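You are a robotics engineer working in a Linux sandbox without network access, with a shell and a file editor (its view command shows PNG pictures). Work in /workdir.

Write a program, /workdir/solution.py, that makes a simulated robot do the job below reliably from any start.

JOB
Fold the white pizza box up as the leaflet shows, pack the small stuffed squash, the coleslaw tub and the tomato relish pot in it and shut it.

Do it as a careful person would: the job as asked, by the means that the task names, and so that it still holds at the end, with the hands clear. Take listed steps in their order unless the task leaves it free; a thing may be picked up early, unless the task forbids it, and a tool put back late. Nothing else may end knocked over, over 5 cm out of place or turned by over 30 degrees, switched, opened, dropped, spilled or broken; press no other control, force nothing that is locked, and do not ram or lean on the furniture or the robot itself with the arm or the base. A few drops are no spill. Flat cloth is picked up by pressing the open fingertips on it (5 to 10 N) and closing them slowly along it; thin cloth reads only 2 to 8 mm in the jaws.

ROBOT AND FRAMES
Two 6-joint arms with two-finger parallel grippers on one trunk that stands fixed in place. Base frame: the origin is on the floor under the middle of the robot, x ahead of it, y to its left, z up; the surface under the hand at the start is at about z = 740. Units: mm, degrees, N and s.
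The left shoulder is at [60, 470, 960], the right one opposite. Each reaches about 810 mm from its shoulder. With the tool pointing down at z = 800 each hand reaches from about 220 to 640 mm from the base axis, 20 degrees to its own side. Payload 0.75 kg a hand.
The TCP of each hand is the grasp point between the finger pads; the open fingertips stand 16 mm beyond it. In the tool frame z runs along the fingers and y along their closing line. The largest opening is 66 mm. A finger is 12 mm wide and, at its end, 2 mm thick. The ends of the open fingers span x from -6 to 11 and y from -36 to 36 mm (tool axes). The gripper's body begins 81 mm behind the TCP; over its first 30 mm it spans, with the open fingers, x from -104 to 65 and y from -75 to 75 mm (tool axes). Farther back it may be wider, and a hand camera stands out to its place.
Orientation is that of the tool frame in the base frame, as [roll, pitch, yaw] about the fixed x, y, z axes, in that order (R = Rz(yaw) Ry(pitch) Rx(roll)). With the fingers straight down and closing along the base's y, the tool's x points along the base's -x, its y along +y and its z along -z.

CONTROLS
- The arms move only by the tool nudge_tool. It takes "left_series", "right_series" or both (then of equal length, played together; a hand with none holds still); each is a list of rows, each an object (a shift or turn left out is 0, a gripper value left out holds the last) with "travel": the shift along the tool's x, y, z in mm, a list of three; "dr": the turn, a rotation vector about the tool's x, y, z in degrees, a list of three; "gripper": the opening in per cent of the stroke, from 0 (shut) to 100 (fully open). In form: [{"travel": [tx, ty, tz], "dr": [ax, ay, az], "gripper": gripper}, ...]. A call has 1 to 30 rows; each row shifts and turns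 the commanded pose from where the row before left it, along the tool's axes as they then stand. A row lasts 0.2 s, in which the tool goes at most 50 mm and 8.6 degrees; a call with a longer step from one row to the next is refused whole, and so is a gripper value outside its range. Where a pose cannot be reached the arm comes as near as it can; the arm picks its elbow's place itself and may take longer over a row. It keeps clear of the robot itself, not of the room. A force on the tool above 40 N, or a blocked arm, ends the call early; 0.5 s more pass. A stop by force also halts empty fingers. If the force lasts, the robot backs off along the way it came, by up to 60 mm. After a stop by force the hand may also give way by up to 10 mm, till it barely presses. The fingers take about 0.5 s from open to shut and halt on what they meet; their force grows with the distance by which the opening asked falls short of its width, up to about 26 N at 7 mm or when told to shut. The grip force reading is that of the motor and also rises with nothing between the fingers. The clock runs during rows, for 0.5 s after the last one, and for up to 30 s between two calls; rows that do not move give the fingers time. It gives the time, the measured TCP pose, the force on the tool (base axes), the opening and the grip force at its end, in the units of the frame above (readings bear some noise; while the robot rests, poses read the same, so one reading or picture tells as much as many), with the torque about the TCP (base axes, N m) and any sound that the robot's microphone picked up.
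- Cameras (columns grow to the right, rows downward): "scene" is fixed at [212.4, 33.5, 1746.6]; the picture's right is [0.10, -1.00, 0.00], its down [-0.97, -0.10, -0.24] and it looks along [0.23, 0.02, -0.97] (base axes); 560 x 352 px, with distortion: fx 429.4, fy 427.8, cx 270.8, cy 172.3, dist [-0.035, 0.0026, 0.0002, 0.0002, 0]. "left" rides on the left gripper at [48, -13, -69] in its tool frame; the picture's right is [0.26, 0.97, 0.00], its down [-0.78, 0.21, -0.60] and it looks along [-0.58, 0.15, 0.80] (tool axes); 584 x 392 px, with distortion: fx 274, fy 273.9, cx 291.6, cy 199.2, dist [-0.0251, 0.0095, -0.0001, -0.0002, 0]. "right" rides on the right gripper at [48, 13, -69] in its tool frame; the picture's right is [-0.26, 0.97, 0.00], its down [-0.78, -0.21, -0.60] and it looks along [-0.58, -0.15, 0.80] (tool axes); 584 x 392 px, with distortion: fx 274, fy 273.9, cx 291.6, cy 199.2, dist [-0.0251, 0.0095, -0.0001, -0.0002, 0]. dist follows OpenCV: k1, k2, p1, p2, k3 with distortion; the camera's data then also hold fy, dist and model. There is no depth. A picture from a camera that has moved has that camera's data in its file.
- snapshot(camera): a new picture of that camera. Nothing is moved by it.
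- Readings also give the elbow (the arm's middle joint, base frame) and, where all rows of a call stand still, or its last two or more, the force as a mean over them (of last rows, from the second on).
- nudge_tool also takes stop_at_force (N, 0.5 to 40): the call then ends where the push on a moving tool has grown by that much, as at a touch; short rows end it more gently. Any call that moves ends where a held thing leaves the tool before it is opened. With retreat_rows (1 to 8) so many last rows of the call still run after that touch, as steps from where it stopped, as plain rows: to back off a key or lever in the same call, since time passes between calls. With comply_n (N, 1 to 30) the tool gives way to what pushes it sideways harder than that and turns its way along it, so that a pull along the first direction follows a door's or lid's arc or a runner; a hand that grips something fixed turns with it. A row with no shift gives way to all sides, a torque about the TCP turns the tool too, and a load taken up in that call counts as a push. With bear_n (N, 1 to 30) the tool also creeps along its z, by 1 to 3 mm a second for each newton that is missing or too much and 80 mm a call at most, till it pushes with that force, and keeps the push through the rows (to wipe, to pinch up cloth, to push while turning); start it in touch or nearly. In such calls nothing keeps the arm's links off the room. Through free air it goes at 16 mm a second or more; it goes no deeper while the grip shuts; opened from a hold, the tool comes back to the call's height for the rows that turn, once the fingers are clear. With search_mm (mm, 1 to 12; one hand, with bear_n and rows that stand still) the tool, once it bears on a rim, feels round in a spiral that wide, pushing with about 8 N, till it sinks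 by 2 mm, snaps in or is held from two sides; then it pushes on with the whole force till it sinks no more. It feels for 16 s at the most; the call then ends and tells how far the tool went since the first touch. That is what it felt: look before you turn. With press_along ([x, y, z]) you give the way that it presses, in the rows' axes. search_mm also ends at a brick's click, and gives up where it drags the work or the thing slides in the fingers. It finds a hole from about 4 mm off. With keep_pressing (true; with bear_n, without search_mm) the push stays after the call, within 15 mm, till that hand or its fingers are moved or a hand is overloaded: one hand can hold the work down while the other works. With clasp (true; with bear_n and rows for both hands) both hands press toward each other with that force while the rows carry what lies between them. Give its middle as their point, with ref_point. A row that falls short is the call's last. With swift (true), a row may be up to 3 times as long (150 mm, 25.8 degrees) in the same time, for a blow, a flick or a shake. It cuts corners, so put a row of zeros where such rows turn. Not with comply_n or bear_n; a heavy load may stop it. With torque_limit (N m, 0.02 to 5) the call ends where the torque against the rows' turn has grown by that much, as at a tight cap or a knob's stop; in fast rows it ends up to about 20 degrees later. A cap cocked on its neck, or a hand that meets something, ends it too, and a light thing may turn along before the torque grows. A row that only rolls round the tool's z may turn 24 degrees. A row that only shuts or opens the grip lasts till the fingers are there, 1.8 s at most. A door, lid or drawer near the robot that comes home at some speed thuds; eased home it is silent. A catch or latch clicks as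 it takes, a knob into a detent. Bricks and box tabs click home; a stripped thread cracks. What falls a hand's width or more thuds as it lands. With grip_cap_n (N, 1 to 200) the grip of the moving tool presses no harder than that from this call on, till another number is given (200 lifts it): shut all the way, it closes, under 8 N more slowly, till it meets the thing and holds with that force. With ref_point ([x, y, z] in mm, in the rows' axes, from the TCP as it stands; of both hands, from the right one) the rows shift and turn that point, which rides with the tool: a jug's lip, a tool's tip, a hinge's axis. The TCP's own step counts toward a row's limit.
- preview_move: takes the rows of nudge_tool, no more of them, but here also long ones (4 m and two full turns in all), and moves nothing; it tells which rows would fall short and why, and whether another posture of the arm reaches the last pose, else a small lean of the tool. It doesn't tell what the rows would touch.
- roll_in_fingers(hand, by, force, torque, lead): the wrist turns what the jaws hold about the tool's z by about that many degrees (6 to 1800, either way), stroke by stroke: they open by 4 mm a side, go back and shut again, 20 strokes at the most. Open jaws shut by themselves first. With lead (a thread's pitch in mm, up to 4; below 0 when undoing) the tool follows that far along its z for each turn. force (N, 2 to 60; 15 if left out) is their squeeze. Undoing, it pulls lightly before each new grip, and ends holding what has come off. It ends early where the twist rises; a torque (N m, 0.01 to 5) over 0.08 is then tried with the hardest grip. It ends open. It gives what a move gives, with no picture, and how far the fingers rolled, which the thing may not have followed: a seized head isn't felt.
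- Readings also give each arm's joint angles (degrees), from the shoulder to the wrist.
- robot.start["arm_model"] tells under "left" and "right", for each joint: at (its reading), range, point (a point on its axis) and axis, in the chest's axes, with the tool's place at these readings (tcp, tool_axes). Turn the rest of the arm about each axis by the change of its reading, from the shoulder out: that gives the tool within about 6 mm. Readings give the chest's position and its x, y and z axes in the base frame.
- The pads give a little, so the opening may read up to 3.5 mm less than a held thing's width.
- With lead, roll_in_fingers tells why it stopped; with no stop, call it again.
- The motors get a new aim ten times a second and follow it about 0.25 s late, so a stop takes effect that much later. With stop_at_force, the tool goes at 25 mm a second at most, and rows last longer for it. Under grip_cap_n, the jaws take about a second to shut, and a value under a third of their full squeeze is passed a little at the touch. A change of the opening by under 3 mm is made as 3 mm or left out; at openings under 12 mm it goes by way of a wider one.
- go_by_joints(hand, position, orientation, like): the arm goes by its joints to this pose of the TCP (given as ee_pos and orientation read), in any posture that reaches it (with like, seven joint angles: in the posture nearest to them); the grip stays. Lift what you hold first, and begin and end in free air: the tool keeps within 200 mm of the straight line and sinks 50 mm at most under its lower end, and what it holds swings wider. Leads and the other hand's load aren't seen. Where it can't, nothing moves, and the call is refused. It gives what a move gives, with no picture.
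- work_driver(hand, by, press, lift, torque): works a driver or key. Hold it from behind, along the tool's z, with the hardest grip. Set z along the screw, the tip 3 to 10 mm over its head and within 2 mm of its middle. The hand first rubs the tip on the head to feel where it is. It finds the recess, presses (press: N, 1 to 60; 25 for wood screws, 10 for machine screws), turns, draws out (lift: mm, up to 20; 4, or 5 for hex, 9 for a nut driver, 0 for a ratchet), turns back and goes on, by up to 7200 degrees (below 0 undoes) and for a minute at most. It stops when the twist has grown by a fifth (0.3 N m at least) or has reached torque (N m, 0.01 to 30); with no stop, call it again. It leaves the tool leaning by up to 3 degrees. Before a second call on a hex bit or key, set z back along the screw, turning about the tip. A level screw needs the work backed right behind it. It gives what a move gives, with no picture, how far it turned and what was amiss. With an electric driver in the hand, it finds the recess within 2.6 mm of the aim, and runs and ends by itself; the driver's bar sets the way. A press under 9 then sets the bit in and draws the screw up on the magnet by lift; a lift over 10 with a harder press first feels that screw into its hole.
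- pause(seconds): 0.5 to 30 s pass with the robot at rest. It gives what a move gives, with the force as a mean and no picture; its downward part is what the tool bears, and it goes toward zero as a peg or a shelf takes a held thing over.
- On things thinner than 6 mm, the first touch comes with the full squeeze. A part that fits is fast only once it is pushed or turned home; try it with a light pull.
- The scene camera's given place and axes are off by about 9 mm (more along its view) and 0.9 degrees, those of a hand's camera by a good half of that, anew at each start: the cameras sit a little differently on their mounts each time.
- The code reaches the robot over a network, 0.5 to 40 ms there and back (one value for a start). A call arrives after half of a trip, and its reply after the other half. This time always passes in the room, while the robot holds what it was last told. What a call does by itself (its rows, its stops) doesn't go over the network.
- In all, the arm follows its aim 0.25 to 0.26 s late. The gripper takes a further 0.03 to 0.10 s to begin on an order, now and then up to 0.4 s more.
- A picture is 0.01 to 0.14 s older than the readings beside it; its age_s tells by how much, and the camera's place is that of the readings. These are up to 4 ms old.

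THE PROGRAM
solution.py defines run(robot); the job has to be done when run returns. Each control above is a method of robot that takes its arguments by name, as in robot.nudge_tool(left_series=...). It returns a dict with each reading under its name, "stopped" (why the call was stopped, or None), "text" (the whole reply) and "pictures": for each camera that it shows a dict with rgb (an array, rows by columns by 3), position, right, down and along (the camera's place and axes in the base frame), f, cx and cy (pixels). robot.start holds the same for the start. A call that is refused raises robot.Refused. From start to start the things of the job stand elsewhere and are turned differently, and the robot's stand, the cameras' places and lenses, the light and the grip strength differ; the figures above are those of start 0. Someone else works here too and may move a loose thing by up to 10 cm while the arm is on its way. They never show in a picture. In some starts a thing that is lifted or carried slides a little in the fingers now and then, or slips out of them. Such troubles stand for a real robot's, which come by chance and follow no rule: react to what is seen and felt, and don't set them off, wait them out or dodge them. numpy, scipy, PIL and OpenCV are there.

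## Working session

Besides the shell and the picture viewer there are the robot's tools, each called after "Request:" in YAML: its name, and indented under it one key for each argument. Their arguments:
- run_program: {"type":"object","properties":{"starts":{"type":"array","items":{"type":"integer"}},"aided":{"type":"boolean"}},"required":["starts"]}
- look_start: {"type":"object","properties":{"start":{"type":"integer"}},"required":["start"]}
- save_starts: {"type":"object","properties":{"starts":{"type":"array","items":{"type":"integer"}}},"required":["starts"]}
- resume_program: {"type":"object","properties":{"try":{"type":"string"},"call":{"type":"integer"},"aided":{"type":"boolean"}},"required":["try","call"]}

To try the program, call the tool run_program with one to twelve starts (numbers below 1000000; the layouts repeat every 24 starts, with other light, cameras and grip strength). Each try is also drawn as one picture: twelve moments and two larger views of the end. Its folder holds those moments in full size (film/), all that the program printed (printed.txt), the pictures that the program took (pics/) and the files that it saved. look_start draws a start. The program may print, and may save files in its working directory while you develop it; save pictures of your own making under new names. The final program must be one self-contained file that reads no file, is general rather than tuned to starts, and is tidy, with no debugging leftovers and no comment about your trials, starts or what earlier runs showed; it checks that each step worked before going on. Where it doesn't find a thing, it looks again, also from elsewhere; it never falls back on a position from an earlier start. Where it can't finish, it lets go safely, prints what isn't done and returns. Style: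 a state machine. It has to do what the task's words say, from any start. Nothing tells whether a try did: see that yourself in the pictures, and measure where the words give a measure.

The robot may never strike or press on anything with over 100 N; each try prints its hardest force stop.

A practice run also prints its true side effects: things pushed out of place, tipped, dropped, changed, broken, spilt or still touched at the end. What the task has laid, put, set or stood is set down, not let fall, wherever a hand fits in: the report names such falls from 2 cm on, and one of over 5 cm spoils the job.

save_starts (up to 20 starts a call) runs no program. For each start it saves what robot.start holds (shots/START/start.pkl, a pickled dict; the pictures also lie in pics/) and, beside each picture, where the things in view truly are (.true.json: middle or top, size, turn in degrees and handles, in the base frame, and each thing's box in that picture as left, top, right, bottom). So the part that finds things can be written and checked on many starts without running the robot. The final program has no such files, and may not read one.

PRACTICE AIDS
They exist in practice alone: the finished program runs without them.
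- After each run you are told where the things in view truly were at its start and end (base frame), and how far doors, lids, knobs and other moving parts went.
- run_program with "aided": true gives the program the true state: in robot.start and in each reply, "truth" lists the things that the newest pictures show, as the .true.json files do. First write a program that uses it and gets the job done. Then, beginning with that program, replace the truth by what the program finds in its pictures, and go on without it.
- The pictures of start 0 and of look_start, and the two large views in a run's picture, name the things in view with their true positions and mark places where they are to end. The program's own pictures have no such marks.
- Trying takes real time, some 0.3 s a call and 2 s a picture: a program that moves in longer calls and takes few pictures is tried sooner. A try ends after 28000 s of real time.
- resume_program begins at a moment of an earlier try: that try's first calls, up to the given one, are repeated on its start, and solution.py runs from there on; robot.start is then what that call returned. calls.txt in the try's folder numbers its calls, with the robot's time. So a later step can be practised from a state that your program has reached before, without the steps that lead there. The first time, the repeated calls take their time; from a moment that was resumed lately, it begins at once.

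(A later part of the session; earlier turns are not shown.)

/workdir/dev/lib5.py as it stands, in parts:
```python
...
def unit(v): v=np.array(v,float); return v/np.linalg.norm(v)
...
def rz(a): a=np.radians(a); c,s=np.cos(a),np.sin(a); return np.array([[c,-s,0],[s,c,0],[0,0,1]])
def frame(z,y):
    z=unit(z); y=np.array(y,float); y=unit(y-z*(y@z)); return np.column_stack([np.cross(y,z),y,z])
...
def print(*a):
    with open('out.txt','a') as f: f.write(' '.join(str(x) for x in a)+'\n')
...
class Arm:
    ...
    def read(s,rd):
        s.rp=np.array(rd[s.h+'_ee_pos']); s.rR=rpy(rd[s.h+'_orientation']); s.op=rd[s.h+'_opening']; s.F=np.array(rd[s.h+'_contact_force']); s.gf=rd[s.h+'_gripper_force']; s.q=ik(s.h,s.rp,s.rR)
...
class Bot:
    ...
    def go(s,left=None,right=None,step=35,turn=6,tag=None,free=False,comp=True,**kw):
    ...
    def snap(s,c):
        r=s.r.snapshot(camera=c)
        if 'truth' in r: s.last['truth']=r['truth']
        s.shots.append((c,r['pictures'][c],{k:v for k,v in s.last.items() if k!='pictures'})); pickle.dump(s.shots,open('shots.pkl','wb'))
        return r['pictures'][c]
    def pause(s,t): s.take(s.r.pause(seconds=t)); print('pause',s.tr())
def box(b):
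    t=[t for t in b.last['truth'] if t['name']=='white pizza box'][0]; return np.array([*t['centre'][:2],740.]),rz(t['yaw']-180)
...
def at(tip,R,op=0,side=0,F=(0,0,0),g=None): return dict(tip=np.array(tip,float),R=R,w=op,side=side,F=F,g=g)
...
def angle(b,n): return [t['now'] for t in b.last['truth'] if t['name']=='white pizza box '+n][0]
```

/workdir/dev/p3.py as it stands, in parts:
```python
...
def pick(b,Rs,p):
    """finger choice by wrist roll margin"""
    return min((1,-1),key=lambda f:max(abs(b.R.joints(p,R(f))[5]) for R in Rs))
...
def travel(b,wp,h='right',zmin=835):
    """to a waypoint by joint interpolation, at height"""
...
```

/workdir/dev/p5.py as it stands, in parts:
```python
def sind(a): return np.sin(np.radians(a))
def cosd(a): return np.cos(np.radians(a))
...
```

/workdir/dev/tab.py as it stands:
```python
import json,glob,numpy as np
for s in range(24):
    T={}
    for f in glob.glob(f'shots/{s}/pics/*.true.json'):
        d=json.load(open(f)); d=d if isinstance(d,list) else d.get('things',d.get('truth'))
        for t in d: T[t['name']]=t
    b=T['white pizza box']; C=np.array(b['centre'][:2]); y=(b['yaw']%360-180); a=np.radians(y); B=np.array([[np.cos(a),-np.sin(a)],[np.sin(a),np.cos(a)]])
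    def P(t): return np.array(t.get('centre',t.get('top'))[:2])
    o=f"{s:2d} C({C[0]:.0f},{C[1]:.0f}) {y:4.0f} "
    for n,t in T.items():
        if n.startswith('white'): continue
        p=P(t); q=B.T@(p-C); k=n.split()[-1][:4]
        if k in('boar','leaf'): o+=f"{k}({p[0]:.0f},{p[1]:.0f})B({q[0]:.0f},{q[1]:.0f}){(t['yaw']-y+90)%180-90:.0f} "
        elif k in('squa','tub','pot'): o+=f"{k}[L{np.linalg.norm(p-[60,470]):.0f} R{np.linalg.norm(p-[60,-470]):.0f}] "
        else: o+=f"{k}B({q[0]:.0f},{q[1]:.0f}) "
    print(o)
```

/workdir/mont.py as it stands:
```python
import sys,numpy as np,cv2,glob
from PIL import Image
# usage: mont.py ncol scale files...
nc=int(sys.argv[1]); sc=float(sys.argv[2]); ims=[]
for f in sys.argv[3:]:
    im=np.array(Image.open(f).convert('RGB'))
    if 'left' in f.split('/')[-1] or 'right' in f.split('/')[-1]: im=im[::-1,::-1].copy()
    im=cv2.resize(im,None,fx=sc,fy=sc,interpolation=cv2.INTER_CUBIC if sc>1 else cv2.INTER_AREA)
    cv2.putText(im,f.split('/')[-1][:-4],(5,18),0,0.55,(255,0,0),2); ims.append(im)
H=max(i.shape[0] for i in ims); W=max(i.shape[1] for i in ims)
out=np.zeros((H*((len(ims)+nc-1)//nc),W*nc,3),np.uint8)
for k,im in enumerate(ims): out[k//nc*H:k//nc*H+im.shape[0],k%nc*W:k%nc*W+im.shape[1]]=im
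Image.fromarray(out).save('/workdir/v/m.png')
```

```bash
cd /workdir; cat dev/p7.py dev/p8.py dev/e44.py; cat last.sh
```

```text
def lidpt(t,r,off):
    d=np.array([0,-cosd(t),sind(t)]); n=np.array([0,sind(t),cosd(t)]); w=min(t,90)
    return np.array([0,-86.6-49*cosd(w),1.4+49*sind(w)])+r*d+off*n
def anchor(b,X=-20,Y=25,t=24,V=16):
    C,B=box(b); P=C+B@[X,Y,2.8]; R=frame(B@unit([.2,-1,0])*sind(t)-Z*cosd(t),B@[0,1,0])
    travel(b,at(P+Z*90,R,0),'left'); b.go(left=[at(P+Z*10,R,0)],free=True)
    b.go(left=[at(P,R,0),at(P,R,0,F=-Z*V)],tag='anchor')
def lift(b,top=55):
    C,B=box(b); f=angle(b,'lid flap'); ax=B@[1,0,0]; R0=lean(B@[1,0,0],0)
    def W(t,tilt,w,dep=10,g=None): return at(C+B@lidpt(t,163.1+(40.5-dep)*cosd(f),(40.5-dep)*sind(f)),rv(-ax*tilt)@R0,w,0,g=g)
    travel(b,W(0,-5,40,-50)); b.go(right=[W(0,-5,40)],free=True)
    b.go(right=[W(0,-5,3,g=0)]*4,grip_cap_n=10,tag='pinch')
    for ts in((10,20),(30,40),(50,top)): b.go(right=[W(t,-5+t*.72,3,g=0) for t in ts],step=20,tag='lift')
    b.pause(3)
    b.go(right=[W(top,-5+top*.72,40)]*2+[W(top,-5+top*.72,40,-30)],tag='open')
    b.go(right=[(b.R.goal[0]+B@[0,-60,60],lean(B@[1,0,0],0))],tag='away',free=True)
def lift(b,sx=1,r=75,top=90):
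    C,B=box(b); f=angle(b,'left lid wing' if sx>0 else 'right lid wing'); ax=B@[1,0,0]; R0=frame(-Z,B@[-1,0,0])
    if (R0[:,0]@B[:,1])>0: R0=frame(-Z,B@[1,0,0])
    def W(t,w,h=22,g=None): return at(C+B@(lidpt(t,r,h)+[sx*(97.3+26*cosd(f)),0,0]),rv(-ax*max(0,t-25)*.5)@R0,w,0,g=g)
    travel(b,W(0,40,90)); b.go(right=[W(0,40)],free=True)
    b.go(right=[W(0,3,g=0)]*4,grip_cap_n=14,tag='pinch')
    for ts in((10,20),(30,40),(50,60),(70,80),(85,top)): b.go(right=[W(t,3,g=0) for t in ts],step=20,tag='lift')
    b.pause(6)
    b.go(right=[W(t,3,g=0) for t in(80,70,60,50)],step=20,tag='down')
    b.go(right=[W(50,30)]*2+[W(50,30,60)],tag='open')
    b.go(right=[(b.R.goal[0]+[0,0,110],None)],tag='away',free=True)
def ear2(b,sx,sy=-1,A=(-22,63),V=20):
    C,B=box(b); O=C+B@[101.5*sx,83.3*sy,2.8]; u=B@[0,sy,0]; v=B@[-sx,0,0]; A=np.array(A,float); P=O+u*A[0]+v*A[1]
    fing=pick(b,[lambda f,t=t:frame(-Z,f*(u*np.cos(t)+v*np.sin(t))) for t in (-.5,-1.8)],P)
    def S(q,V=V,up=0):
        e=np.array(q)-A; y=unit(u*e[0]+v*e[1])
        return at(P+Z*up,rv(np.cross(y,Z)*5)@frame(-Z,fing*y),min(66,np.linalg.norm(e)),-fing,-Z*V)
    pts=[(37,32),(24,33),(10,35),(-5,35),(-18,32),(-28,27),(-32,24)]
    travel(b,S(pts[0],0,80)); b.go(right=[S(pts[0],0,8)],free=True,turn=8); b.go(right=[S(pts[0],0),S(pts[0])])
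    b.go(right=[S(q) for q in pts[1:4]],turn=8,tag='e',grip_cap_n=200); b.go(right=[S(q) for q in pts[4:]],turn=8,tag='e'); b.pause(5)
    b.go(right=[S(q) for q in pts[-2:1:-1]]+[S((22,33)),S((22,33),0),S((22,33),0,80)],turn=8,tag='left')
    b.go(right=[(None,None,66)],free=True)
def shut(b,r=100):
    C,B=box(b); t0=angle(b,'back wall'); a=b.R
    def W(t,off=-2,F=(0,0,0),dr=0): return at(C+B@lidpt(t,r+dr,off-3),lean(B@[0,1,0],max(0,62-max(0,t-50)*.7)),66,0,F)
    g=a.goal[0]; b.go(right=[(g+B@[0,-170,20],None,66)],free=True)
    w=W(t0,-25); w['tip']=w['tip']-w['R'][:,2]*90; travel(b,w); b.go(right=[W(t0,-18)],tag='pre',free=True)
    for ts in((t0,60,70),(80,90),(100,112)): b.go(right=[W(t) for t in ts],step=15,tag='push')
    p,R=b.L.goal; b.go(left=[(p,R,0,(0,0,0)),(p-R[:,2]*75,R),(p+B@[0,200,130],R)],tag='off')
    for ts in((120,130),(140,150),(160,170)): b.go(right=[W(t) for t in ts],step=15,tag='push'); 
    b.snap('scene')
    b.go(right=[W(180,2,-Z*10,4)],step=15,tag='press'); b.pause(4)
    b.go(right=[W(180,2,dr=4),W(180,-100)],step=15,tag='up'); b.pause(4)
def shut(b,r=113):
    C,B=box(b); t0=angle(b,'back wall'); a=b.R; ax=B@[1,0,0]
    fing=pick(b,[lambda f,t=t:rv(ax*t)@frame(-Z,B@[0,f,0]) for t in(75,10)],C+B@lidpt(90,r,0))
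    def W(t,w=66,off=-1.4,T=0,V=0,dr=0):
        tilt=np.clip(160-t,12,75)
        return at(C+B@lidpt(t,r+dr,off),rv(ax*tilt)@frame(-Z,B@[0,fing,0]),w,-fing,B@[0,cosd(t),-sind(t)]*T-Z*V)
    g=a.goal[0]; b.go(right=[(g+B@[0,-170,20],None,66)],free=True)
    w=W(t0,66,-8); w['tip']=w['tip']-w['R'][:,2]*90; travel(b,w); b.go(right=[W(t0,66,-8)],tag='pre',free=True)
    for ts in((t0,50,60,70),(80,90,97)): b.go(right=[W(t) for t in ts],step=15,tag='push')
    b.go(right=[W(97,46),W(97,46),W(97,46,T=8)],tag='fork',grip_cap_n=200); b.snap('right')
    p,R=b.L.goal; b.go(left=[(p,R,0,(0,0,0)),(p-R[:,2]*75,R)],tag='off'); b.go(left=[(p+B@[0,200,130],R)],tag='off')
    b.go(right=[W(105,46,T=7),W(115,46,T=5),W(125,46,T=3)],step=15,tag='push')
    for ts in((135,142),(150,160),(170,175)): b.go(right=[W(t,66 if t>145 else 50) for t in ts],step=15,tag='push'); 
    b.snap('scene')
    b.go(right=[W(180,66,1.4,0,10,4)],step=15,tag='press'); b.pause(4)
    b.go(right=[W(180,66,1.4,dr=4),W(180,66,-100)],step=15,tag='up'); b.pause(4)
def wing(b,name,sx,goal=88,hang=False):
    C,B=box(b); cr=(sx*97.3,-232); L=Fold2(b,C+B@[*cr,1.4],B@[sx,0,0],40.2,H=2,V=24)
    if hang: L.t0=-6; L.cap=11; L.land(L.far(0),-6)
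    else: L.first(12)
    L.stroke(0,60,top=30)
    for i in range(3):
        rest=angle(b,name)
        if rest>40: break
        C,B=box(b); L.cr=np.r_[(C+B@[*cr,0])[:2],L.cr[2]]; L.shift(L.far(rest)-2)
        C,B=box(b); L.a=(C+B@[*cr,0]-b.R.tip(-L.side))@L.out; L.follow(0); print('a',L.a,rest)
        ts=np.linspace(0,45,46); top=ts[np.argmax(np.r_[[L.stuck(rest,t)>=goal for t in ts[:-1]],True])]
        path=[(t,L.span(min(goal,L.stuck(rest,t)),t)) for t in np.linspace(0,top,7)]
        b.bear([L.W(*path[0],H=2,g=path[0][1]-6)]*3,grip_cap_n=12,tag='grip')
        b.bear([L.W(t,w,H=2,g=w-(5 if t<top*.7 else 3)) for t,w in path[1:]],tag='stroke %.0f'%top); b.pause(5)
        w=b.R.op; b.go(right=[L.W(top,w,22,g=w+4)]+[L.W(t,66-max(0,62-w)*max(0,t/top)**1.4,20) for t in np.linspace(top,0,5)[1:-1]]+[L.W(0,66,18)],turn=8,tag='back')
    L.leave()
def flap(b):
    C,B=box(b); cr=(0,-298.7); name='lid flap'; L=Fold2(b,C+B@[*cr,1.4],B@[0,-1,0],40.5,H=2,V=24); L.first(12); L.stroke(0,60,top=30)
    for i in range(4):
        rest=angle(b,name); C,B=box(b); L.cr=np.r_[(C+B@[*cr,0])[:2],L.cr[2]]; L.shift(min(L.far(rest)-2,48))
        C,B=box(b); L.a=(C+B@[*cr,0]-b.R.tip(-L.side))@L.out; L.follow(0); print('a',L.a,rest)
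        if rest>52: L.sweep(178,27,10); break
        L.stroke(rest,125)
    L.leave()
def raise_lid(b,top=50):
    C,B=box(b); f=angle(b,'lid flap'); ax=B@[1,0,0]; R0=lean(B@[1,0,0],0)
    def W(t,w,dep=10,g=None): return at(C+B@lidpt(t,163.1+(40.5-dep)*cosd(f),(40.5-dep)*sind(f)),rv(-ax*t*.75)@R0,w,0,g=g)
    travel(b,W(0,40,-50)); b.go(right=[W(0,40)],free=True)
    b.go(right=[W(0,10)],grip_cap_n=200); b.go(right=[W(0,3,g=0)]*5,grip_cap_n=8.5,tag='pinch')
    for ts in((10,20),(30,40),(top,)): b.go(right=[W(t,3,g=0) for t in ts],step=20,tag='lift')
    b.pause(3); b.go(right=[W(t,3,g=0) for t in(40,30,25)],step=20,tag='down')
    b.go(right=[W(25,40)]*2+[W(25,40,-40)],tag='open')
def crease(b,r=113,end=152):
    C,B=box(b); t0=angle(b,'back wall'); a=b.R; ax=B@[1,0,0]
    fing=pick(b,[lambda f,t=t:rv(ax*t)@frame(-Z,B@[0,f,0]) for t in(75,10)],C+B@lidpt(90,r,0))
    def W(t,w=66,off=-1.4,T=0,V=0,dr=0):
        tilt=np.clip(160-t,12,75)
        return at(C+B@lidpt(t,r+dr,off),rv(ax*tilt)@frame(-Z,B@[0,fing,0]),w,-fing,B@[0,cosd(t),-sind(t)]*T-Z*V)
    if t0<10: raise Abort
    g=a.goal[0]; b.go(right=[(g+B@[0,-100,40],None,66)],free=True)
    w=W(t0,66,-12,dr=15); w['tip']=w['tip']-w['R'][:,2]*90; travel(b,w); b.go(right=[W(t0,66,-12,dr=15)],tag='pre',free=True)
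    for ts in((t0,30,40,50,60,70),(80,90,97)): b.go(right=[W(t,dr=np.clip((70-t)/3,0,15)) for t in ts],step=15,tag='push')
    b.go(right=[W(97,46),W(97,46),W(97,46,T=8)],tag='fork',grip_cap_n=200)
    p,R=b.L.goal; b.go(left=[(p,R,0,(0,0,0)),(p-R[:,2]*85,R)],tag='off'); b.go(left=[(p+B@[0,200,130],R)],tag='off')
    b.go(right=[W(105,46,T=7),W(115,46,T=5),W(125,46,T=3)],step=15,tag='push')
    b.go(right=[W(t,50) for t in (135,145,end)],step=15,tag='push'); b.pause(10)
    b.go(right=[W(t,52) for t in (140,130,120)],step=15,tag='back')
    b.go(right=[W(t,66,-1.4-(120-t)*.9) for t in (110,100,90,80)],step=15,tag='back')
    p,R=a.goal; b.go(right=[(p-R[:,2]*50,R)],tag='away')
def raise_lid(b,sx=1,r=75,top=62):
    C,B=box(b); ax=B@[1,0,0]; fing=sx*(1 if (frame(-Z,B@[1,0,0])[:,0]@B[:,1])<0 else -1); R0=frame(-Z,B@[sx*fing,0,0])
    def W(t,w,h=7,g=None,a=2): return at(C+B@(lidpt(t,r,h)+[sx*(97.3-a),0,0]),rv(-ax*t*.45)@R0,w,-fing,g=g)
    travel(b,W(0,50,90,a=6)); b.go(right=[W(0,50,5,a=6)],free=True)
    b.go(right=[W(0,w,h,a=a) for w,h,a in((36,5,4),(28,6,3),(20,8,2),(12,9,2))]+[W(0,3,9,g=0)]*3,grip_cap_n=16,tag='pinch')
    for ts in((10,20),(30,40),(50,top)): b.go(right=[W(t,3,9,g=0) for t in ts],step=20,tag='lift')
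    b.pause(4); b.go(right=[W(t,3,9,g=0) for t in(50,40,32)],step=20,tag='down')
    b.go(right=[W(32,w,9,a=5) for w in(15,30,45,50)],tag='open'); b.go(right=[(b.R.goal[0]+Z*90,None)],tag='up')
def main(b):
    b.snap('scene')
    anchor(b,-20,5,28,18); raise_lid(b); crease(b); b.snap('scene')
#!/bin/bash
# show out.txt of last run and montage of its pictures
cd /workdir; d=$(ls -d runs/* | tail -1); echo $d; cat $d/out.txt; python3 mont.py ${1:-3} ${2:-0.8} $(ls $d/pics/*.png | grep -v '/000_')
```

```bash
cd /workdir; cat > dev/p9.py <<'EOF'
def turnbox(b,to,yaw,P=(101.5,40)):
    C,B=box(b); y0=np.degrees(np.arctan2(B[1,0],B[0,0])); T=np.array([*to,740.])
    fing=pick(b,[lambda f,t=t:rz(t)@frame(-Z,[f,0,0]) for t in(y0,yaw)],C+B@[*P,30])
    def W(u,z,w,g=None):
        Q=rz(y0+(yaw-y0)*u); return at(C+(T-C)*u+Q@[*P,z],Q@frame(Q.T@unit(Q@[0,0,-1]+[.12,.12,0]),[fing,0,0]),w,0,g=g)
    p,R=b.R.goal; b.go(right=[(np.r_[p[:2],1010],None)],free=True)
    travel(b,W(0,260,40),zmin=1000); b.go(right=[W(0,28,40)],free=True); b.go(right=[W(0,28,3,0)]*3,grip_cap_n=200)
    b.go(right=[W(u,29,3,0) for u in np.linspace(0,1,13)[1:]],step=25,tag='slid'); b.go(right=[W(1,29,40)]*2+[W(1,230,40)],free=True)
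def clasp(b,r=125,sw=26,out=15,lam=25,drift=25,N=18,end=77):
    C,B=box(b); a0,l0=angle(b,'back wall'),angle(b,'lid'); w0={1:angle(b,'left lid wing'),-1:angle(b,'right lid wing')}; T0=a0+l0
    def W(sx,T,w=None,N=0,gap=0,up=0):
        u=np.clip((T-T0)/(135-T0),0,1); al=a0+(90-a0)*u
        w=w0[sx]+(92-w0[sx])*np.clip((T-T0)/(116-T0),0,1)
        d=np.array([0,-cosd(T),sind(T)]); n=np.array([0,sind(T),cosd(T)])
        P=np.array([sx*(97.3+sw*cosd(w)+1.4*sind(w)+4.9+gap),-86.6-49*cosd(al)+drift*u,1.4+49*sind(al)+up])+r*d+(sw*sind(w)-1.4*cosd(w))*n
        z=-unit([sx*np.tan(np.radians(out)),-np.tan(np.radians(lam)),1]); x=unit(np.array([-sx,0,0])-z*(z@[-sx,0,0]))
        return at(C+B@P,B@np.column_stack([x,np.cross(z,x),z]),0,0,B@[-sx*N,0,0])
    H={'right':1,'left':-1}
    for h,sx in H.items(): travel(b,W(sx,T0,gap=45,up=70),h,zmin=970)
    b.go(**{h:[W(sx,T0,gap=40),W(sx,T0,gap=10)] for h,sx in H.items()},free=True,tag='pre'); b.snap('scene')
    def run(Ts): b.go(**{h:[W(sx,T,N=np.interp(T,[T0,116,124],[0,14,N])) for T in Ts] for h,sx in H.items()},tag='T%d'%Ts[-1])
    run(np.linspace(T0,100,6)); run([104,108,112,116]); run([120,124]); b.snap('scene'); b.snap('left'); b.snap('right')
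    run([128,132,136]); run([140,145,150]); run([155,160,164,90+end]); b.snap('scene')
    b.go(**{h:[W(sx,90+end,N=0),W(sx,90+end,gap=12,up=3),W(sx,90+end,gap=25,up=70)] for h,sx in H.items()},tag='off'); b.pause(3)
def press(b):
    C,B=box(b); p,R=b.L.goal; b.go(left=[(p+[-30,120,60],None)],free=True)
    R=b.R.goal[1]; P=C+B@[0,50,51.8]
    b.go(right=[at(P+Z*110,R)],free=True); b.go(right=[at(P+Z*50,R),at(P+Z*25,R),at(P,R),at(P,R,F=-Z*10)],step=10,tag='press'); b.pause(8)
    b.go(right=[at(P,R),at(P+Z*90,R)],tag='up'); b.pause(10)
EOF
cat > dev/e45.py <<'EOF'
def main(b):
    b.snap('scene'); print(json.dumps([t for t in b.last['truth'] if t['name'].endswith(('lid','box'))]))
    turnbox(b,(480,-70),-80); b.snap('scene')
    clasp(b); press(b); b.snap('scene')
EOF
cat dev/lib5.py dev/p3.py dev/p5.py dev/p6.py dev/p7.py dev/p8.py dev/p9.py dev/e45.py > solution.py; tail -5 runs/071_start12/calls.txt; python3 dev/tab.py
```

```text
330 646.8 s pause
331 648.7 s nudge_tool
332 651.7 s nudge_tool
333 652.6 s nudge_tool
334 652.6 s snapshot
 0 C(437,-16)   -5 squa[L550 R954] tub[L449 R868] pot[L391 R819] 
 1 C(479,-153)   11 squa[L697 R936] tub[L604 R839] pot[L549 R779] 
 2 C(384,-87)   -4 squa[L537 R852] tub[L434 R789] pot[L373 R755] boar(467,231)B(61,323)-85 
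 3 C(396,-74)  -11 squa[L538 R843] tub[L430 R791] pot[L364 R765] boar(465,230)B(10,312)-84 
 4 C(427,-85)  -17 squa[L488 R839] tub[L414 R751] pot[L378 R700] 
 5 C(357,-168)    2 squa[L532 R706] tub[L431 R673] pot[L372 R663] boar(384,131)B(37,298)74 
 6 C(410,-210)    3 squa[L543 R729] tub[L464 R660] pot[L423 R623] boar(406,120)B(13,330)-89 
 7 C(320,-24)   -1 squa[L405 R826] tub[L514 R882] pot[L587 R924] boar(490,274)B(165,301)89 
 8 C(327,-151)   30 squa[L510 R719] tub[L419 R671] pot[L370 R650] boar(371,143)B(185,233)55 
 9 C(440,-197)  -14 squa[L579 R678] tub[L494 R619] pot[L448 R591] boar(400,71)B(-104,250)-80 
10 C(411,-145)   -5 squa[L533 R751] tub[L444 R688] pot[L396 R657] boar(410,148)B(-27,292)-84 
11 C(427,-154)   -4 squa[L694 R865] tub[L595 R781] pot[L535 R731] 
12 C(422,-164)    0 squa[L621 R819] tub[L526 R741] pot[L471 R696] boar(518,147)B(96,311)-86 
13 C(411,-48)   23 squa[L505 R828] tub[L409 R764] pot[L355 R729] boar(430,224)B(124,243)71 
14 C(392,-203)  -11 squa[L472 R649] tub[L565 R700] pot[L630 R741] boar(434,96)B(-16,302)-86 
15 C(427,-47)   20 squa[L543 R871] tub[L425 R838] pot[L351 R825] boar(483,266)B(160,275)55 
16 C(346,-91)    7 squa[L494 R751] tub[L402 R700] pot[L352 R677] boar(378,173)B(64,258)81 
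17 C(366,-7)   13 squa[L292 R770] tub[L384 R819] pot[L451 R857] boar(348,275)B(46,279)80 
18 C(511,-321)    9 squa[L652 R784] tub[L623 R667] pot[L616 R592] 
19 C(415,-232)   -6 squa[L619 R724] tub[L525 R659] pot[L472 R625] boar(461,81)B(13,316)-88 
20 C(437,-44)  -11 squa[L569 R878] tub[L465 R809] pot[L402 R771] boar(505,235)B(14,287)-77 
21 C(404,-35)    6 squa[L460 R817] tub[L562 R892] pot[L631 R945] boar(535,250)B(160,270)-90 
22 C(311,-292)   -2 squa[L559 R682] tub[L528 R580] pot[L521 R519] boar(394,50)B(71,345)-63 leaf(615,-341)B(306,-38)-85 
23 C(456,-147)    8 squa[L541 R832] tub[L451 R754] pot[L402 R711] boar(462,201)B(54,344)-89 
```

Request:
resume_program:
  try: "runs/071_start12"
  call: 333
  aided: true

```text
start 12: the program ran to its end; ended at 654 s after 2 calls; force stops 0; side effects: none; picture: runs/072_start12/film.png
truly, at the start (base frame, mm): white pizza box middle [422.0, -164.0, 741.0], turned -180.0 degrees; small stuffed squash middle [593.0, 152.0, 768.0], turned -86.0 degrees; white pizza box inside top [422.0, -165.0, 743.0], turned -180.0 degrees; coleslaw tub middle [473.0, 145.0, 769.0], turned -86.0 degrees; tomato relish pot middle [396.0, 140.0, 765.0], turned -86.0 degrees; cherry cheese board middle [518.0, 147.0, 745.0], turned -86.0 degrees; white pizza box right side middle [296.0, -164.0, 741.0], turned to -0.0 degrees (shut 90.0, open 0.0); white pizza box back wall middle [422.0, -275.0, 741.0], turned to -0.0 degrees (shut 90.0, open 0.0); white pizza box front wall middle [422.0, -53.0, 741.0], turned to -0.0 degrees (shut 90.0, open 0.0); white pizza box right back ear middle [296.0, -275.0, 741.0], turned to 0.0 degrees (shut 90.0, open 0.0); white pizza box right front ear middle [296.0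, -52.0, 741.0], turned to -0.0 degrees (shut 90.0, open 0.0); white pizza box wall top middle [421.0, -25.0, 741.0], turned to -0.0 degrees (shut 90.0, open 0.0); white pizza box left side middle [548.0, -163.0, 741.0], turned to 0.0 degrees (shut 90.0, open 0.0); white pizza box inner wall middle [421.0, 3.0, 741.0], turned to -0.0 degrees (shut 90.0, open 0.0); white pizza box left back ear middle [548.0, -274.0, 741.0], turned to 0.0 degrees (shut 90.0, open 0.0); white pizza box left front ear middle [548.0, -51.0, 741.0], turned to -0.0 degrees (shut 90.0, open 0.0)
truly, at the end (base frame, mm): white pizza box middle [408.0, -97.0, 741.0], turned -178.0 degrees; small stuffed squash middle [593.0, 152.0, 768.0], turned -86.0 degrees; white pizza box inside top [408.0, -99.0, 743.0], turned -178.0 degrees; coleslaw tub middle [473.0, 145.0, 769.0], turned -86.0 degrees; tomato relish pot middle [396.0, 140.0, 765.0], turned -86.0 degrees; white pizza box lid flap middle [412.0, -228.0, 937.0], turned to 103.7 degrees (shut 90.0, open 0.0); white pizza box wall top middle [406.0, -14.0, 791.0], turned to 82.4 degrees (shut 90.0, open 0.0); white pizza box front wall middle [406.0, -10.0, 766.0], turned to 89.5 degrees (shut 90.0, open 0.0); white pizza box inner wall middle [406.0, -17.0, 767.0], turned to 96.7 degrees (shut 90.0, open 0.0); white pizza box lid middle [412.0, -232.0, 858.0], turned to 31.1 degrees (shut 90.0, open 0.0); cherry cheese board middle [518.0, 147.0, 745.0], turned -86.0 degrees; white pizza box left lid wing middle [523.0, -218.0, 863.0], turned to 40.5 degrees (shut 90.0, open 0.0); white pizza box right lid wing middle [299.0, -225.0, 863.0], turned to 34.9 degrees (shut 90.0, open 0.0); white pizza box right side middle [306.0,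 -100.0, 766.0], turned to 88.7 degrees (shut 90.0, open 0.0); white pizza box left side middle [510.0, -94.0, 766.0], turned to 88.8 degrees (shut 90.0, open 0.0); white pizza box back wall middle [411.0, -200.0, 760.0], turned to 47.8 degrees (shut 90.0, open 0.0)
truly, parts that move: white pizza box right side turns from 90 (shut) to 0 (open) degrees: -0 at the start, -0 to 88.8 on the way, 88.7 at the end; white pizza box back wall turns from 90 (shut) to 0 (open) degrees: -0 at the start, -0.1 to 91.3 on the way, 47.8 at the end; white pizza box front wall turns from 90 (shut) to 0 (open) degrees: -0 at the start, -0 to 89.5 on the way, 89.5 at the end; white pizza box right back ear turns from 90 (shut) to 0 (open) degrees: 0 at the start, 0 to 101.2 on the way, 101.2 at the end; white pizza box right front ear turns from 90 (shut) to 0 (open) degrees: -0 at the start, -0 to 89.8 on the way, 89.7 at the end; white pizza box wall top turns from 90 (shut) to 0 (open) degrees: -0 at the start, -0 to 82.4 on the way, 82.4 at the end; white pizza box left side turns from 90 (shut) to 0 (open) degrees: 0 at the start, 0 to 89.7 on the way, 88.8 at the end; white pizza box inner wall turns from 90 (shut) to 0 (open) degrees: -0 at the start, -0 to 96.9 on the way, 96.7 at the end
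```

```bash
cd /workdir; ./last.sh
```

```text
runs/072_start12
[{"name": "white pizza box", "centre": [408.0, -97.0, 741.0], "size": [203.0, 173.0, 3.0], "yaw": -178.0, "tilt": 0, "foot_top_z": [740.0, 743.0]}, {"name": "white pizza box lid", "centre": [412.0, -232.0, 858.0], "moves": "turns", "axis": [-1.0, -0.03, 0.0], "pivot": [412.0, -217.0, 778.0], "now": 31.1, "shut_open": [90.0, 0.0]}]
LIMIT right [33.4 51.3 18.3 14.5 109.3 -45.7] [497.0 -124.4 1010.0]
```

```bash
cd /workdir; python3 - <<'EOF'
s=open('dev/p9.py').read()
s=s.replace("unit(Q@[0,0,-1]+[.12,.12,0])","unit(Q@[0,0,-1]+np.array([.1,.1,0])*(1+max(0,z-30)/70))").replace("np.r_[p[:2],1010]","np.r_[p[:2],985]").replace("W(0,260,40),zmin=1000","W(0,230,40),zmin=985")
open('dev/p9.py','w').write(s)
EOF
cat dev/lib5.py dev/p3.py dev/p5.py dev/p6.py dev/p7.py dev/p8.py dev/p9.py dev/e45.py > solution.py
```

```text
(no output)
```

Request:
resume_program:
  try: "runs/071_start12"
  call: 333
  aided: true

```text
start 12: the program ran to its end; ended at 673 s after 9 calls; force stops 0; side effects: none; picture: runs/073_start12/film.png
truly, at the start (base frame, mm): white pizza box middle [422.0, -164.0, 741.0], turned -180.0 degrees; small stuffed squash middle [593.0, 152.0, 768.0], turned -86.0 degrees; white pizza box inside top [422.0, -165.0, 743.0], turned -180.0 degrees; coleslaw tub middle [473.0, 145.0, 769.0], turned -86.0 degrees; tomato relish pot middle [396.0, 140.0, 765.0], turned -86.0 degrees; cherry cheese board middle [518.0, 147.0, 745.0], turned -86.0 degrees; white pizza box right side middle [296.0, -164.0, 741.0], turned to -0.0 degrees (shut 90.0, open 0.0); white pizza box back wall middle [422.0, -275.0, 741.0], turned to -0.0 degrees (shut 90.0, open 0.0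); white pizza box front wall middle [422.0, -53.0, 741.0], turned to -0.0 degrees (shut 90.0, open 0.0); white pizza box right back ear middle [296.0, -275.0, 741.0], turned to 0.0 degrees (shut 90.0, open 0.0); white pizza box right front ear middle [296.0, -52.0, 741.0], turned to -0.0 degrees (shut 90.0, open 0.0); white pizza box wall top middle [421.0, -25.0, 741.0], turned to -0.0 degrees (shut 90.0, open 0.0); white pizza box left side middle [548.0, -163.0, 741.0], turned to 0.0 degrees (shut 90.0, open 0.0); white pizza box inner wall middle [421.0, 3.0, 741.0], turned to -0.0 degrees (shut 90.0, open 0.0); white pizza box left back ear middle [548.0, -274.0, 741.0], turned to 0.0 degrees (shut 90.0, open 0.0); white pizza box left front ear middle [548.0, -51.0, 741.0], turned to -0.0 degrees (shut 90.0, open 0.0)
truly, at the end (base frame, mm): white pizza box middle [490.0, -76.0, 741.0], turned 101.0 degrees; small stuffed squash middle [593.0, 152.0, 768.0], turned -86.0 degrees; white pizza box inside top [489.0, -76.0, 743.0], turned 101.0 degrees; coleslaw tub middle [473.0, 145.0, 769.0], turned -86.0 degrees; tomato relish pot middle [396.0, 140.0, 765.0], turned -86.0 degrees; white pizza box right lid wing middle [338.0, 10.0, 861.0], turned to 34.9 degrees (shut 90.0, open 0.0); white pizza box left lid wing middle [381.0, -210.0, 861.0], turned to 40.5 degrees (shut 90.0, open 0.0); white pizza box right side middle [471.0, 24.0, 766.0], turned to 88.8 degrees (shut 90.0, open 0.0); white pizza box right back ear middle [400.0, -16.0, 767.0], turned to 101.0 degrees (shut 90.0, open 0.0); white pizza box lid flap middle [348.0, -103.0, 934.0], turned to 103.5 degrees (shut 90.0, open 0.0); cherry cheese board middle [518.0, 147.0, 745.0], turned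 -86.0 degrees; white pizza box lid middle [350.0, -102.0, 855.0], turned to 29.8 degrees (shut 90.0, open 0.0); white pizza box back wall middle [388.0, -95.0, 759.0], turned to 44.9 degrees (shut 90.0, open 0.0); white pizza box left back ear middle [426.0, -163.0, 765.0], turned to 97.8 degrees (shut 90.0, open 0.0); white pizza box wall top middle [572.0, -60.0, 791.0], turned to 82.4 degrees (shut 90.0, open 0.0); white pizza box left side middle [509.0, -175.0, 766.0], turned to 91.5 degrees (shut 90.0, open 0.0)
truly, parts that move: white pizza box right side turns from 90 (shut) to 0 (open) degrees: -0 at the start, -0 to 88.8 on the way, 88.8 at the end; white pizza box back wall turns from 90 (shut) to 0 (open) degrees: -0 at the start, -0 to 47.8 on the way, 44.9 at the end; white pizza box front wall turns from 90 (shut) to 0 (open) degrees: -0 at the start, -0 to 89.5 on the way, 89.5 at the end; white pizza box right back ear turns from 90 (shut) to 0 (open) degrees: 0 at the start, 0 to 101.1 on the way, 101 at the end; white pizza box right front ear turns from 90 (shut) to 0 (open) degrees: -0 at the start, -0 to -0 on the way, -0 at the end; white pizza box wall top turns from 90 (shut) to 0 (open) degrees: -0 at the start, -0 to 82.4 on the way, 82.4 at the end; white pizza box left side turns from 90 (shut) to 0 (open) degrees: 0 at the start, 0 to 91.6 on the way, 91.5 at the end; white pizza box inner wall turns from 90 (shut) to 0 (open) degrees: -0 at the start, -0 to 96.7 on the way, 96.7 at the end
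```

```bash
cd /workdir; ./last.sh
```

```text
runs/073_start12
[{"name": "white pizza box", "centre": [408.0, -97.0, 741.0], "size": [203.0, 173.0, 3.0], "yaw": -178.0, "tilt": 0, "foot_top_z": [740.0, 743.0]}, {"name": "white pizza box lid", "centre": [412.0, -232.0, 858.0], "moves": "turns", "axis": [-1.0, -0.03, 0.0], "pivot": [412.0, -217.0, 778.0], "now": 31.1, "shut_open": [90.0, 0.0]}]
slid r e [3.2 -5.2 -3.3] tips [540.2 -168.3 765.7] F [5.6 4.6 -1.9] op 2.0 22.9 ls=92 rlw=35 iw=97 wt=82 fw=90 lbe=98 rs=89 rbe=101 bw=47 llw=40 box 491,-74,754 -80 6
LIMIT left [66.2 10.6 94.5 -24.4 57.4 174.3] [312.3 70.0 982.1]
```

```bash
cd /workdir; python3 - <<'EOF'
s=open('dev/p9.py').read()
s=s.replace("z=-unit([sx*np.tan(np.radians(out)),-np.tan(np.radians(lam)),1]); x=unit(np.array([-sx,0,0])-z*(z@[-sx,0,0]))","z=-np.array([sx*sind(out),-cosd(out)*sind(lam),cosd(out)*cosd(lam)]); x=unit(np.array([sx,0,0])-z*(z@[sx,0,0]))").replace("out=15","out=23")
open('dev/p9.py','w').write(s)
EOF
cat > dev/e45.py <<'EOF'
def main(b):
    b.snap('scene')
    clasp(b); press(b); b.snap('scene')
EOF
cat dev/lib5.py dev/p3.py dev/p5.py dev/p6.py dev/p7.py dev/p8.py dev/p9.py dev/e45.py > solution.py; tail -4 runs/073_start12/calls.txt
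```

```text
339 666.8 s nudge_tool
340 669.1 s nudge_tool
341 669.1 s snapshot
342 672.9 s nudge_tool
```

Request:
resume_program:
  try: "runs/073_start12"
  call: 340
  aided: true

```text
start 12: the program ran to its end; ended at 693 s after 18 calls; force stops 0; side effects: none; picture: runs/074_start12/film.png
truly, at the start (base frame, mm): white pizza box middle [422.0, -164.0, 741.0], turned -180.0 degrees; small stuffed squash middle [593.0, 152.0, 768.0], turned -86.0 degrees; white pizza box inside top [422.0, -165.0, 743.0], turned -180.0 degrees; coleslaw tub middle [473.0, 145.0, 769.0], turned -86.0 degrees; tomato relish pot middle [396.0, 140.0, 765.0], turned -86.0 degrees; cherry cheese board middle [518.0, 147.0, 745.0], turned -86.0 degrees; white pizza box right side middle [296.0, -164.0, 741.0], turned to -0.0 degrees (shut 90.0, open 0.0); white pizza box back wall middle [422.0, -275.0, 741.0], turned to -0.0 degrees (shut 90.0, open 0.0); white pizza box front wall middle [422.0, -53.0, 741.0], turned to -0.0 degrees (shut 90.0, open 0.0); white pizza box right back ear middle [296.0, -275.0, 741.0], turned to 0.0 degrees (shut 90.0, open 0.0); white pizza box right front ear middle [296.0, -52.0, 741.0], turned to -0.0 degrees (shut 90.0, open 0.0); white pizza box wall top middle [421.0, -25.0, 741.0], turned to -0.0 degrees (shut 90.0, open 0.0); white pizza box left side middle [548.0, -163.0, 741.0], turned to 0.0 degrees (shut 90.0, open 0.0); white pizza box inner wall middle [421.0, 3.0, 741.0], turned to -0.0 degrees (shut 90.0, open 0.0); white pizza box left back ear middle [548.0, -274.0, 741.0], turned to 0.0 degrees (shut 90.0, open 0.0); white pizza box left front ear middle [548.0, -51.0, 741.0], turned to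 -0.0 degrees (shut 90.0, open 0.0)
truly, at the end (base frame, mm): white pizza box middle [590.0, 22.0, 741.0], turned 93.0 degrees; small stuffed squash middle [595.0, 187.0, 768.0], turned -86.0 degrees; white pizza box inside top [588.0, 22.0, 743.0], turned 93.0 degrees; coleslaw tub middle [476.0, 177.0, 769.0], turned -86.0 degrees; tomato relish pot middle [399.0, 172.0, 765.0], turned -85.0 degrees; white pizza box left lid wing middle [470.0, -95.0, 863.0], turned to 39.4 degrees (shut 90.0, open 0.0); white pizza box left side middle [594.0, -80.0, 766.0], turned to 88.8 degrees (shut 90.0, open 0.0); white pizza box lid flap middle [457.0, 16.0, 936.0], turned to 102.9 degrees (shut 90.0, open 0.0); white pizza box left back ear middle [514.0, -56.0, 767.0], turned to 97.7 degrees (shut 90.0, open 0.0); white pizza box lid middle [453.0, 16.0, 857.0], turned to 31.5 degrees (shut 90.0, open 0.0); cherry cheese board middle [520.0, 183.0, 745.0], turned -86.0 degrees; white pizza box right side middle [585.0, 124.0, 766.0], turned to 88.7 degrees (shut 90.0, open 0.0); pizza box leaflet middle [769.0, -273.0, 873.0], turned -93.0 degrees; white pizza box back wall middle [487.0, 17.0, 760.0], turned to 46.9 degrees (shut 90.0, open 0.0); white pizza box wall top middle [673.0, 26.0, 791.0], turned to 82.4 degrees (shut 90.0, open 0.0); white pizza box inner wall middle [670.0, 25.0, 767.0], turned to 96.7 degrees (shut 90.0, open 0.0)
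truly, parts that move: white pizza box right side turns from 90 (shut) to 0 (open) degrees: -0 at the start, -0 to 88.8 on the way, 88.7 at the end; white pizza box back wall turns from 90 (shut) to 0 (open) degrees: -0 at the start, -0 to 91.9 on the way, 46.9 at the end; white pizza box front wall turns from 90 (shut) to 0 (open) degrees: -0 at the start, -0 to 89.5 on the way, 89.5 at the end; white pizza box right back ear turns from 90 (shut) to 0 (open) degrees: 0 at the start, 0 to 101.1 on the way, 100.8 at the end; white pizza box right front ear turns from 90 (shut) to 0 (open) degrees: -0 at the start, -0 to -0 on the way, -0 at the end; white pizza box wall top turns from 90 (shut) to 0 (open) degrees: -0 at the start, -0 to 82.4 on the way, 82.4 at the end; white pizza box left side turns from 90 (shut) to 0 (open) degrees: 0 at the start, 0 to 91.6 on the way, 88.8 at the end; white pizza box inner wall turns from 90 (shut) to 0 (open) degrees: -0 at the start, -0 to 96.7 on the way, 96.7 at the end
```

```bash
cd /workdir; ./last.sh
```

```text
runs/074_start12
pre l e [1.1 2.9 2.5] tips [327.1 31.8 902.7] F [-1.4 3.9 -0.6] op 0.0 16.2 llw=40 rlw=36 lf=104 l=30 lbe=98 rbe=101 ls=92 bw=45 rs=89 wt=82 box 490,-76,741 -79 0
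pre r e [-2.4 -1.7 -4.0] tips [376.3 -234.6 896.6] F [-3.3 -1.3 -0.3] op 0.0 17.9 box 490,-76,741 -79 0
T100 l e [-3.5 -7.1 1.2] tips [413.6 17.2 905.5] F [-3.3 10.2 -0.7] op 0.0 16.3 llw=51 rlw=45 l=38 bw=64 box 515,-70,742 -79 0
T100 r e [-7.3 10.0 -1.9] tips [452.7 -185.3 902.4] F [-2.3 -7.6 0.4] op 0.0 18.0 box 515,-70,742 -79 0
T116 l e [-27.2 -30.6 7.0] tips [440.1 -7.2 896.9] F [-2.7 4.4 -0.3] op 0.0 15.8 bw=67 iw=97 box 536,-23,741 -80 0
T116 r e [-29.0 40.6 1.1] tips [477.1 -136.3 890.9] F [-3.3 -2.7 0.6] op 0.0 17.9 box 536,-23,741 -80 0
T124 l e [-36.7 -43.0 10.8] tips [451.8 -15.7 889.9] F [-3.5 4.3 1.1] op 0.0 16.4 l=41 bw=78 box 528,-16,744 -86 2
T124 r e [-40.6 56.8 2.6] tips [486.5 -115.8 881.6] F [-4.7 -3.7 0.5] op 0.0 18.3 box 528,-16,744 -86 2
T136 l e [-37.7 -47.9 11.3] tips [478.4 -15.2 869.9] F [-2.1 4.6 0.5] op 0.0 16.1 l=48 bw=91 box 532,-15,752 -86 6
T136 r e [-42.2 61.5 2.5] tips [512.5 -105.7 861.0] F [-5.5 -4.0 0.8] op 0.0 18.1 box 532,-15,752 -86 6
T150 l e [-35.9 -49.6 13.0] tips [493.3 -14.5 843.5] F [-1.5 2.6 1.2] op 0.0 16.1 llw=49 box 548,0,741 -83 0
T150 r e [-39.6 60.4 2.7] tips [528.1 -104.3 833.0] F [-4.4 -4.2 1.3] op 0.0 17.7 box 548,0,741 -83 0
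T167 l e [-33.3 -50.1 14.4] tips [502.1 -13.9 807.8] F [-3.3 3.5 1.5] op 0.0 16.2 llw=26 l=60 ls=89 rlw=26 box 569,6,741 -82 0
T167 r e [-30.6 63.5 18.3] tips [543.9 -99.8 811.7] F [-6.6 -8.3 14.3] op 0.0 17.9 box 569,6,741 -82 0
off l e [-1.0 -1.9 -6.6] tips [529.4 60.1 856.6] F [4.8 -3.7 -2.0] op 0.0 16.4 l=43 rlw=35 llw=39 bw=79 box 589,23,742 -87 0
off r e [-0.3 2.6 -7.4] tips [578.7 -186.2 855.7] F [0.0 0.1 -2.4] op 0.0 17.6 box 589,23,742 -87 0
pause box 589,23,742 -87 0
LIMIT right [34.4 68.0 11.3 12.7 70.4 -75.4] [615.8 -38.3 904.6]
```

View /workdir/v/m.png

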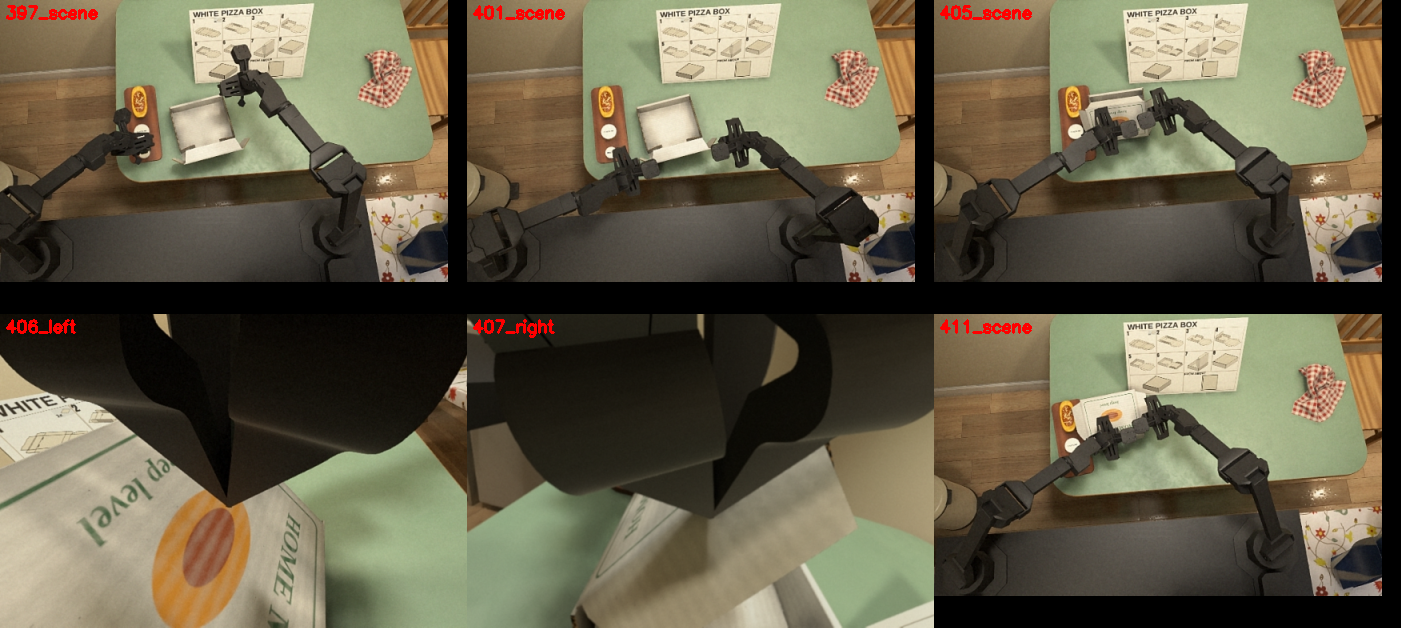

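```bash
cd /workdir
cat >> dev/p9.py <<'EOF'
def clasp(b,r=105,drift=20,N=18):
    C,B=box(b); a0,l0=angle(b,'back wall'),angle(b,'lid'); w0={1:angle(b,'left lid wing'),-1:angle(b,'right lid wing')}; T0=a0+l0
    def lid(T,r,s):
        u=np.clip((T-T0)/(135-T0),0,1); al=a0+(90-a0)*u
        return np.array([0,-86.6-49*cosd(al)+drift*u,1.4+49*sind(al)])+r*np.array([0,-cosd(T),sind(T)])+s*np.array([0,sind(T),cosd(T)])
    def tool(sx,T,out):
        lam=np.interp(T,[T0,150,175],[32,8,0]); z=-np.array([sx*sind(out),-cosd(out)*sind(lam),cosd(out)*cosd(lam)])
        return frame(z,[-1,0,0])
    def W(sx,T,k,N=0,gap=0,up=0):
        w=w0[sx]+(93-w0[sx])*k
        P=lid(T,r,40*sind(w)+12)+[sx*(97.3+40*cosd(w)+1.4*sind(w)+1.1+gap),0,up]
        return at(C+B@P,B@tool(sx,T,26.5),0,0,B@[-sx*N,0,0])
    h=(52+1.4)/(-tool(1,150,26.5)[:,2]@[0,-sind(150),-cosd(150)]); rq=r+h*(-tool(1,150,26.5)[:,2]@[0,-cosd(150),sind(150)]); print('h',h,rq)
    def Q(sx,T,out,N,gap=0,up=0):
        R=tool(sx,T,out); P=lid(T,rq,-1.4)+[sx*(98.7+gap),0,up]
        return at(C+B@(P+R[:,2]*h-R[:,1]*sx*(2.08+.434*h)),B@R,0,0,B@[-sx*N,0,0])
    H={'right':1,'left':-1}
    for hd,sx in H.items(): travel(b,W(sx,T0,0,gap=45,up=70),hd,zmin=970)
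    b.go(**{hd:[W(sx,T0,0,gap=40),W(sx,T0,0,gap=10)] for hd,sx in H.items()},free=True,tag='pre'); b.snap('left'); b.snap('right')
    def run(f,pts,tag): b.go(**{hd:[f(sx,*p) for p in pts] for hd,sx in H.items()},tag=tag)
    run(W,[(T0,0,0),(T0,.2,3),(T0,.4,5),(T0+2,.6,7)],'A1')
    run(W,[(T,k,n) for T,k,n in zip(np.linspace(T0,105,6)[1:],np.linspace(.65,.85,5),np.linspace(7.5,9,5))],'A2')
    run(W,[(109,.95,11),(113,1,14),(117,1,N),(120,1,N)],'A3'); b.snap('left'); b.snap('right')
    run(W,[(T,1,N) for T in(125,130,135)],'B1'); run(W,[(T,1,N) for T in(140,145,150)],'B2'); b.snap('left')
    run(Q,[(T,o,N-4) for T,o in((150,21),(151,15),(153,9))],'C')
    run(Q,[(T,9,N-4) for T in(158,163,168,173)],'D'); b.snap('left')
    run(Q,[(173,9,7),(173,9,0),(173,9,0,15,0),(173,12,0,25,70)],'off'); b.pause(3)
def press(b):
    C,B=box(b); p,R=b.L.goal; b.go(left=[(p+[-30,120,60],None)],free=True)
    R=b.R.goal[1]; R=frame(unit([.3,.2,-1]),R[:,1]); P=C+B@[20,40,51.8]
    b.go(right=[at(P+Z*80,R)],free=True); b.go(right=[at(P+Z*50,R),at(P+Z*25,R),at(P,R),at(P,R,F=-Z*10)],step=10,tag='press'); b.pause(8)
    b.go(right=[at(P,R),at(P+Z*70,R)],tag='up'); b.pause(10)
EOF
cat dev/lib5.py dev/p3.py dev/p5.py dev/p6.py dev/p7.py dev/p8.py dev/p9.py dev/e45.py > solution.py
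```

```text
(no output)
```

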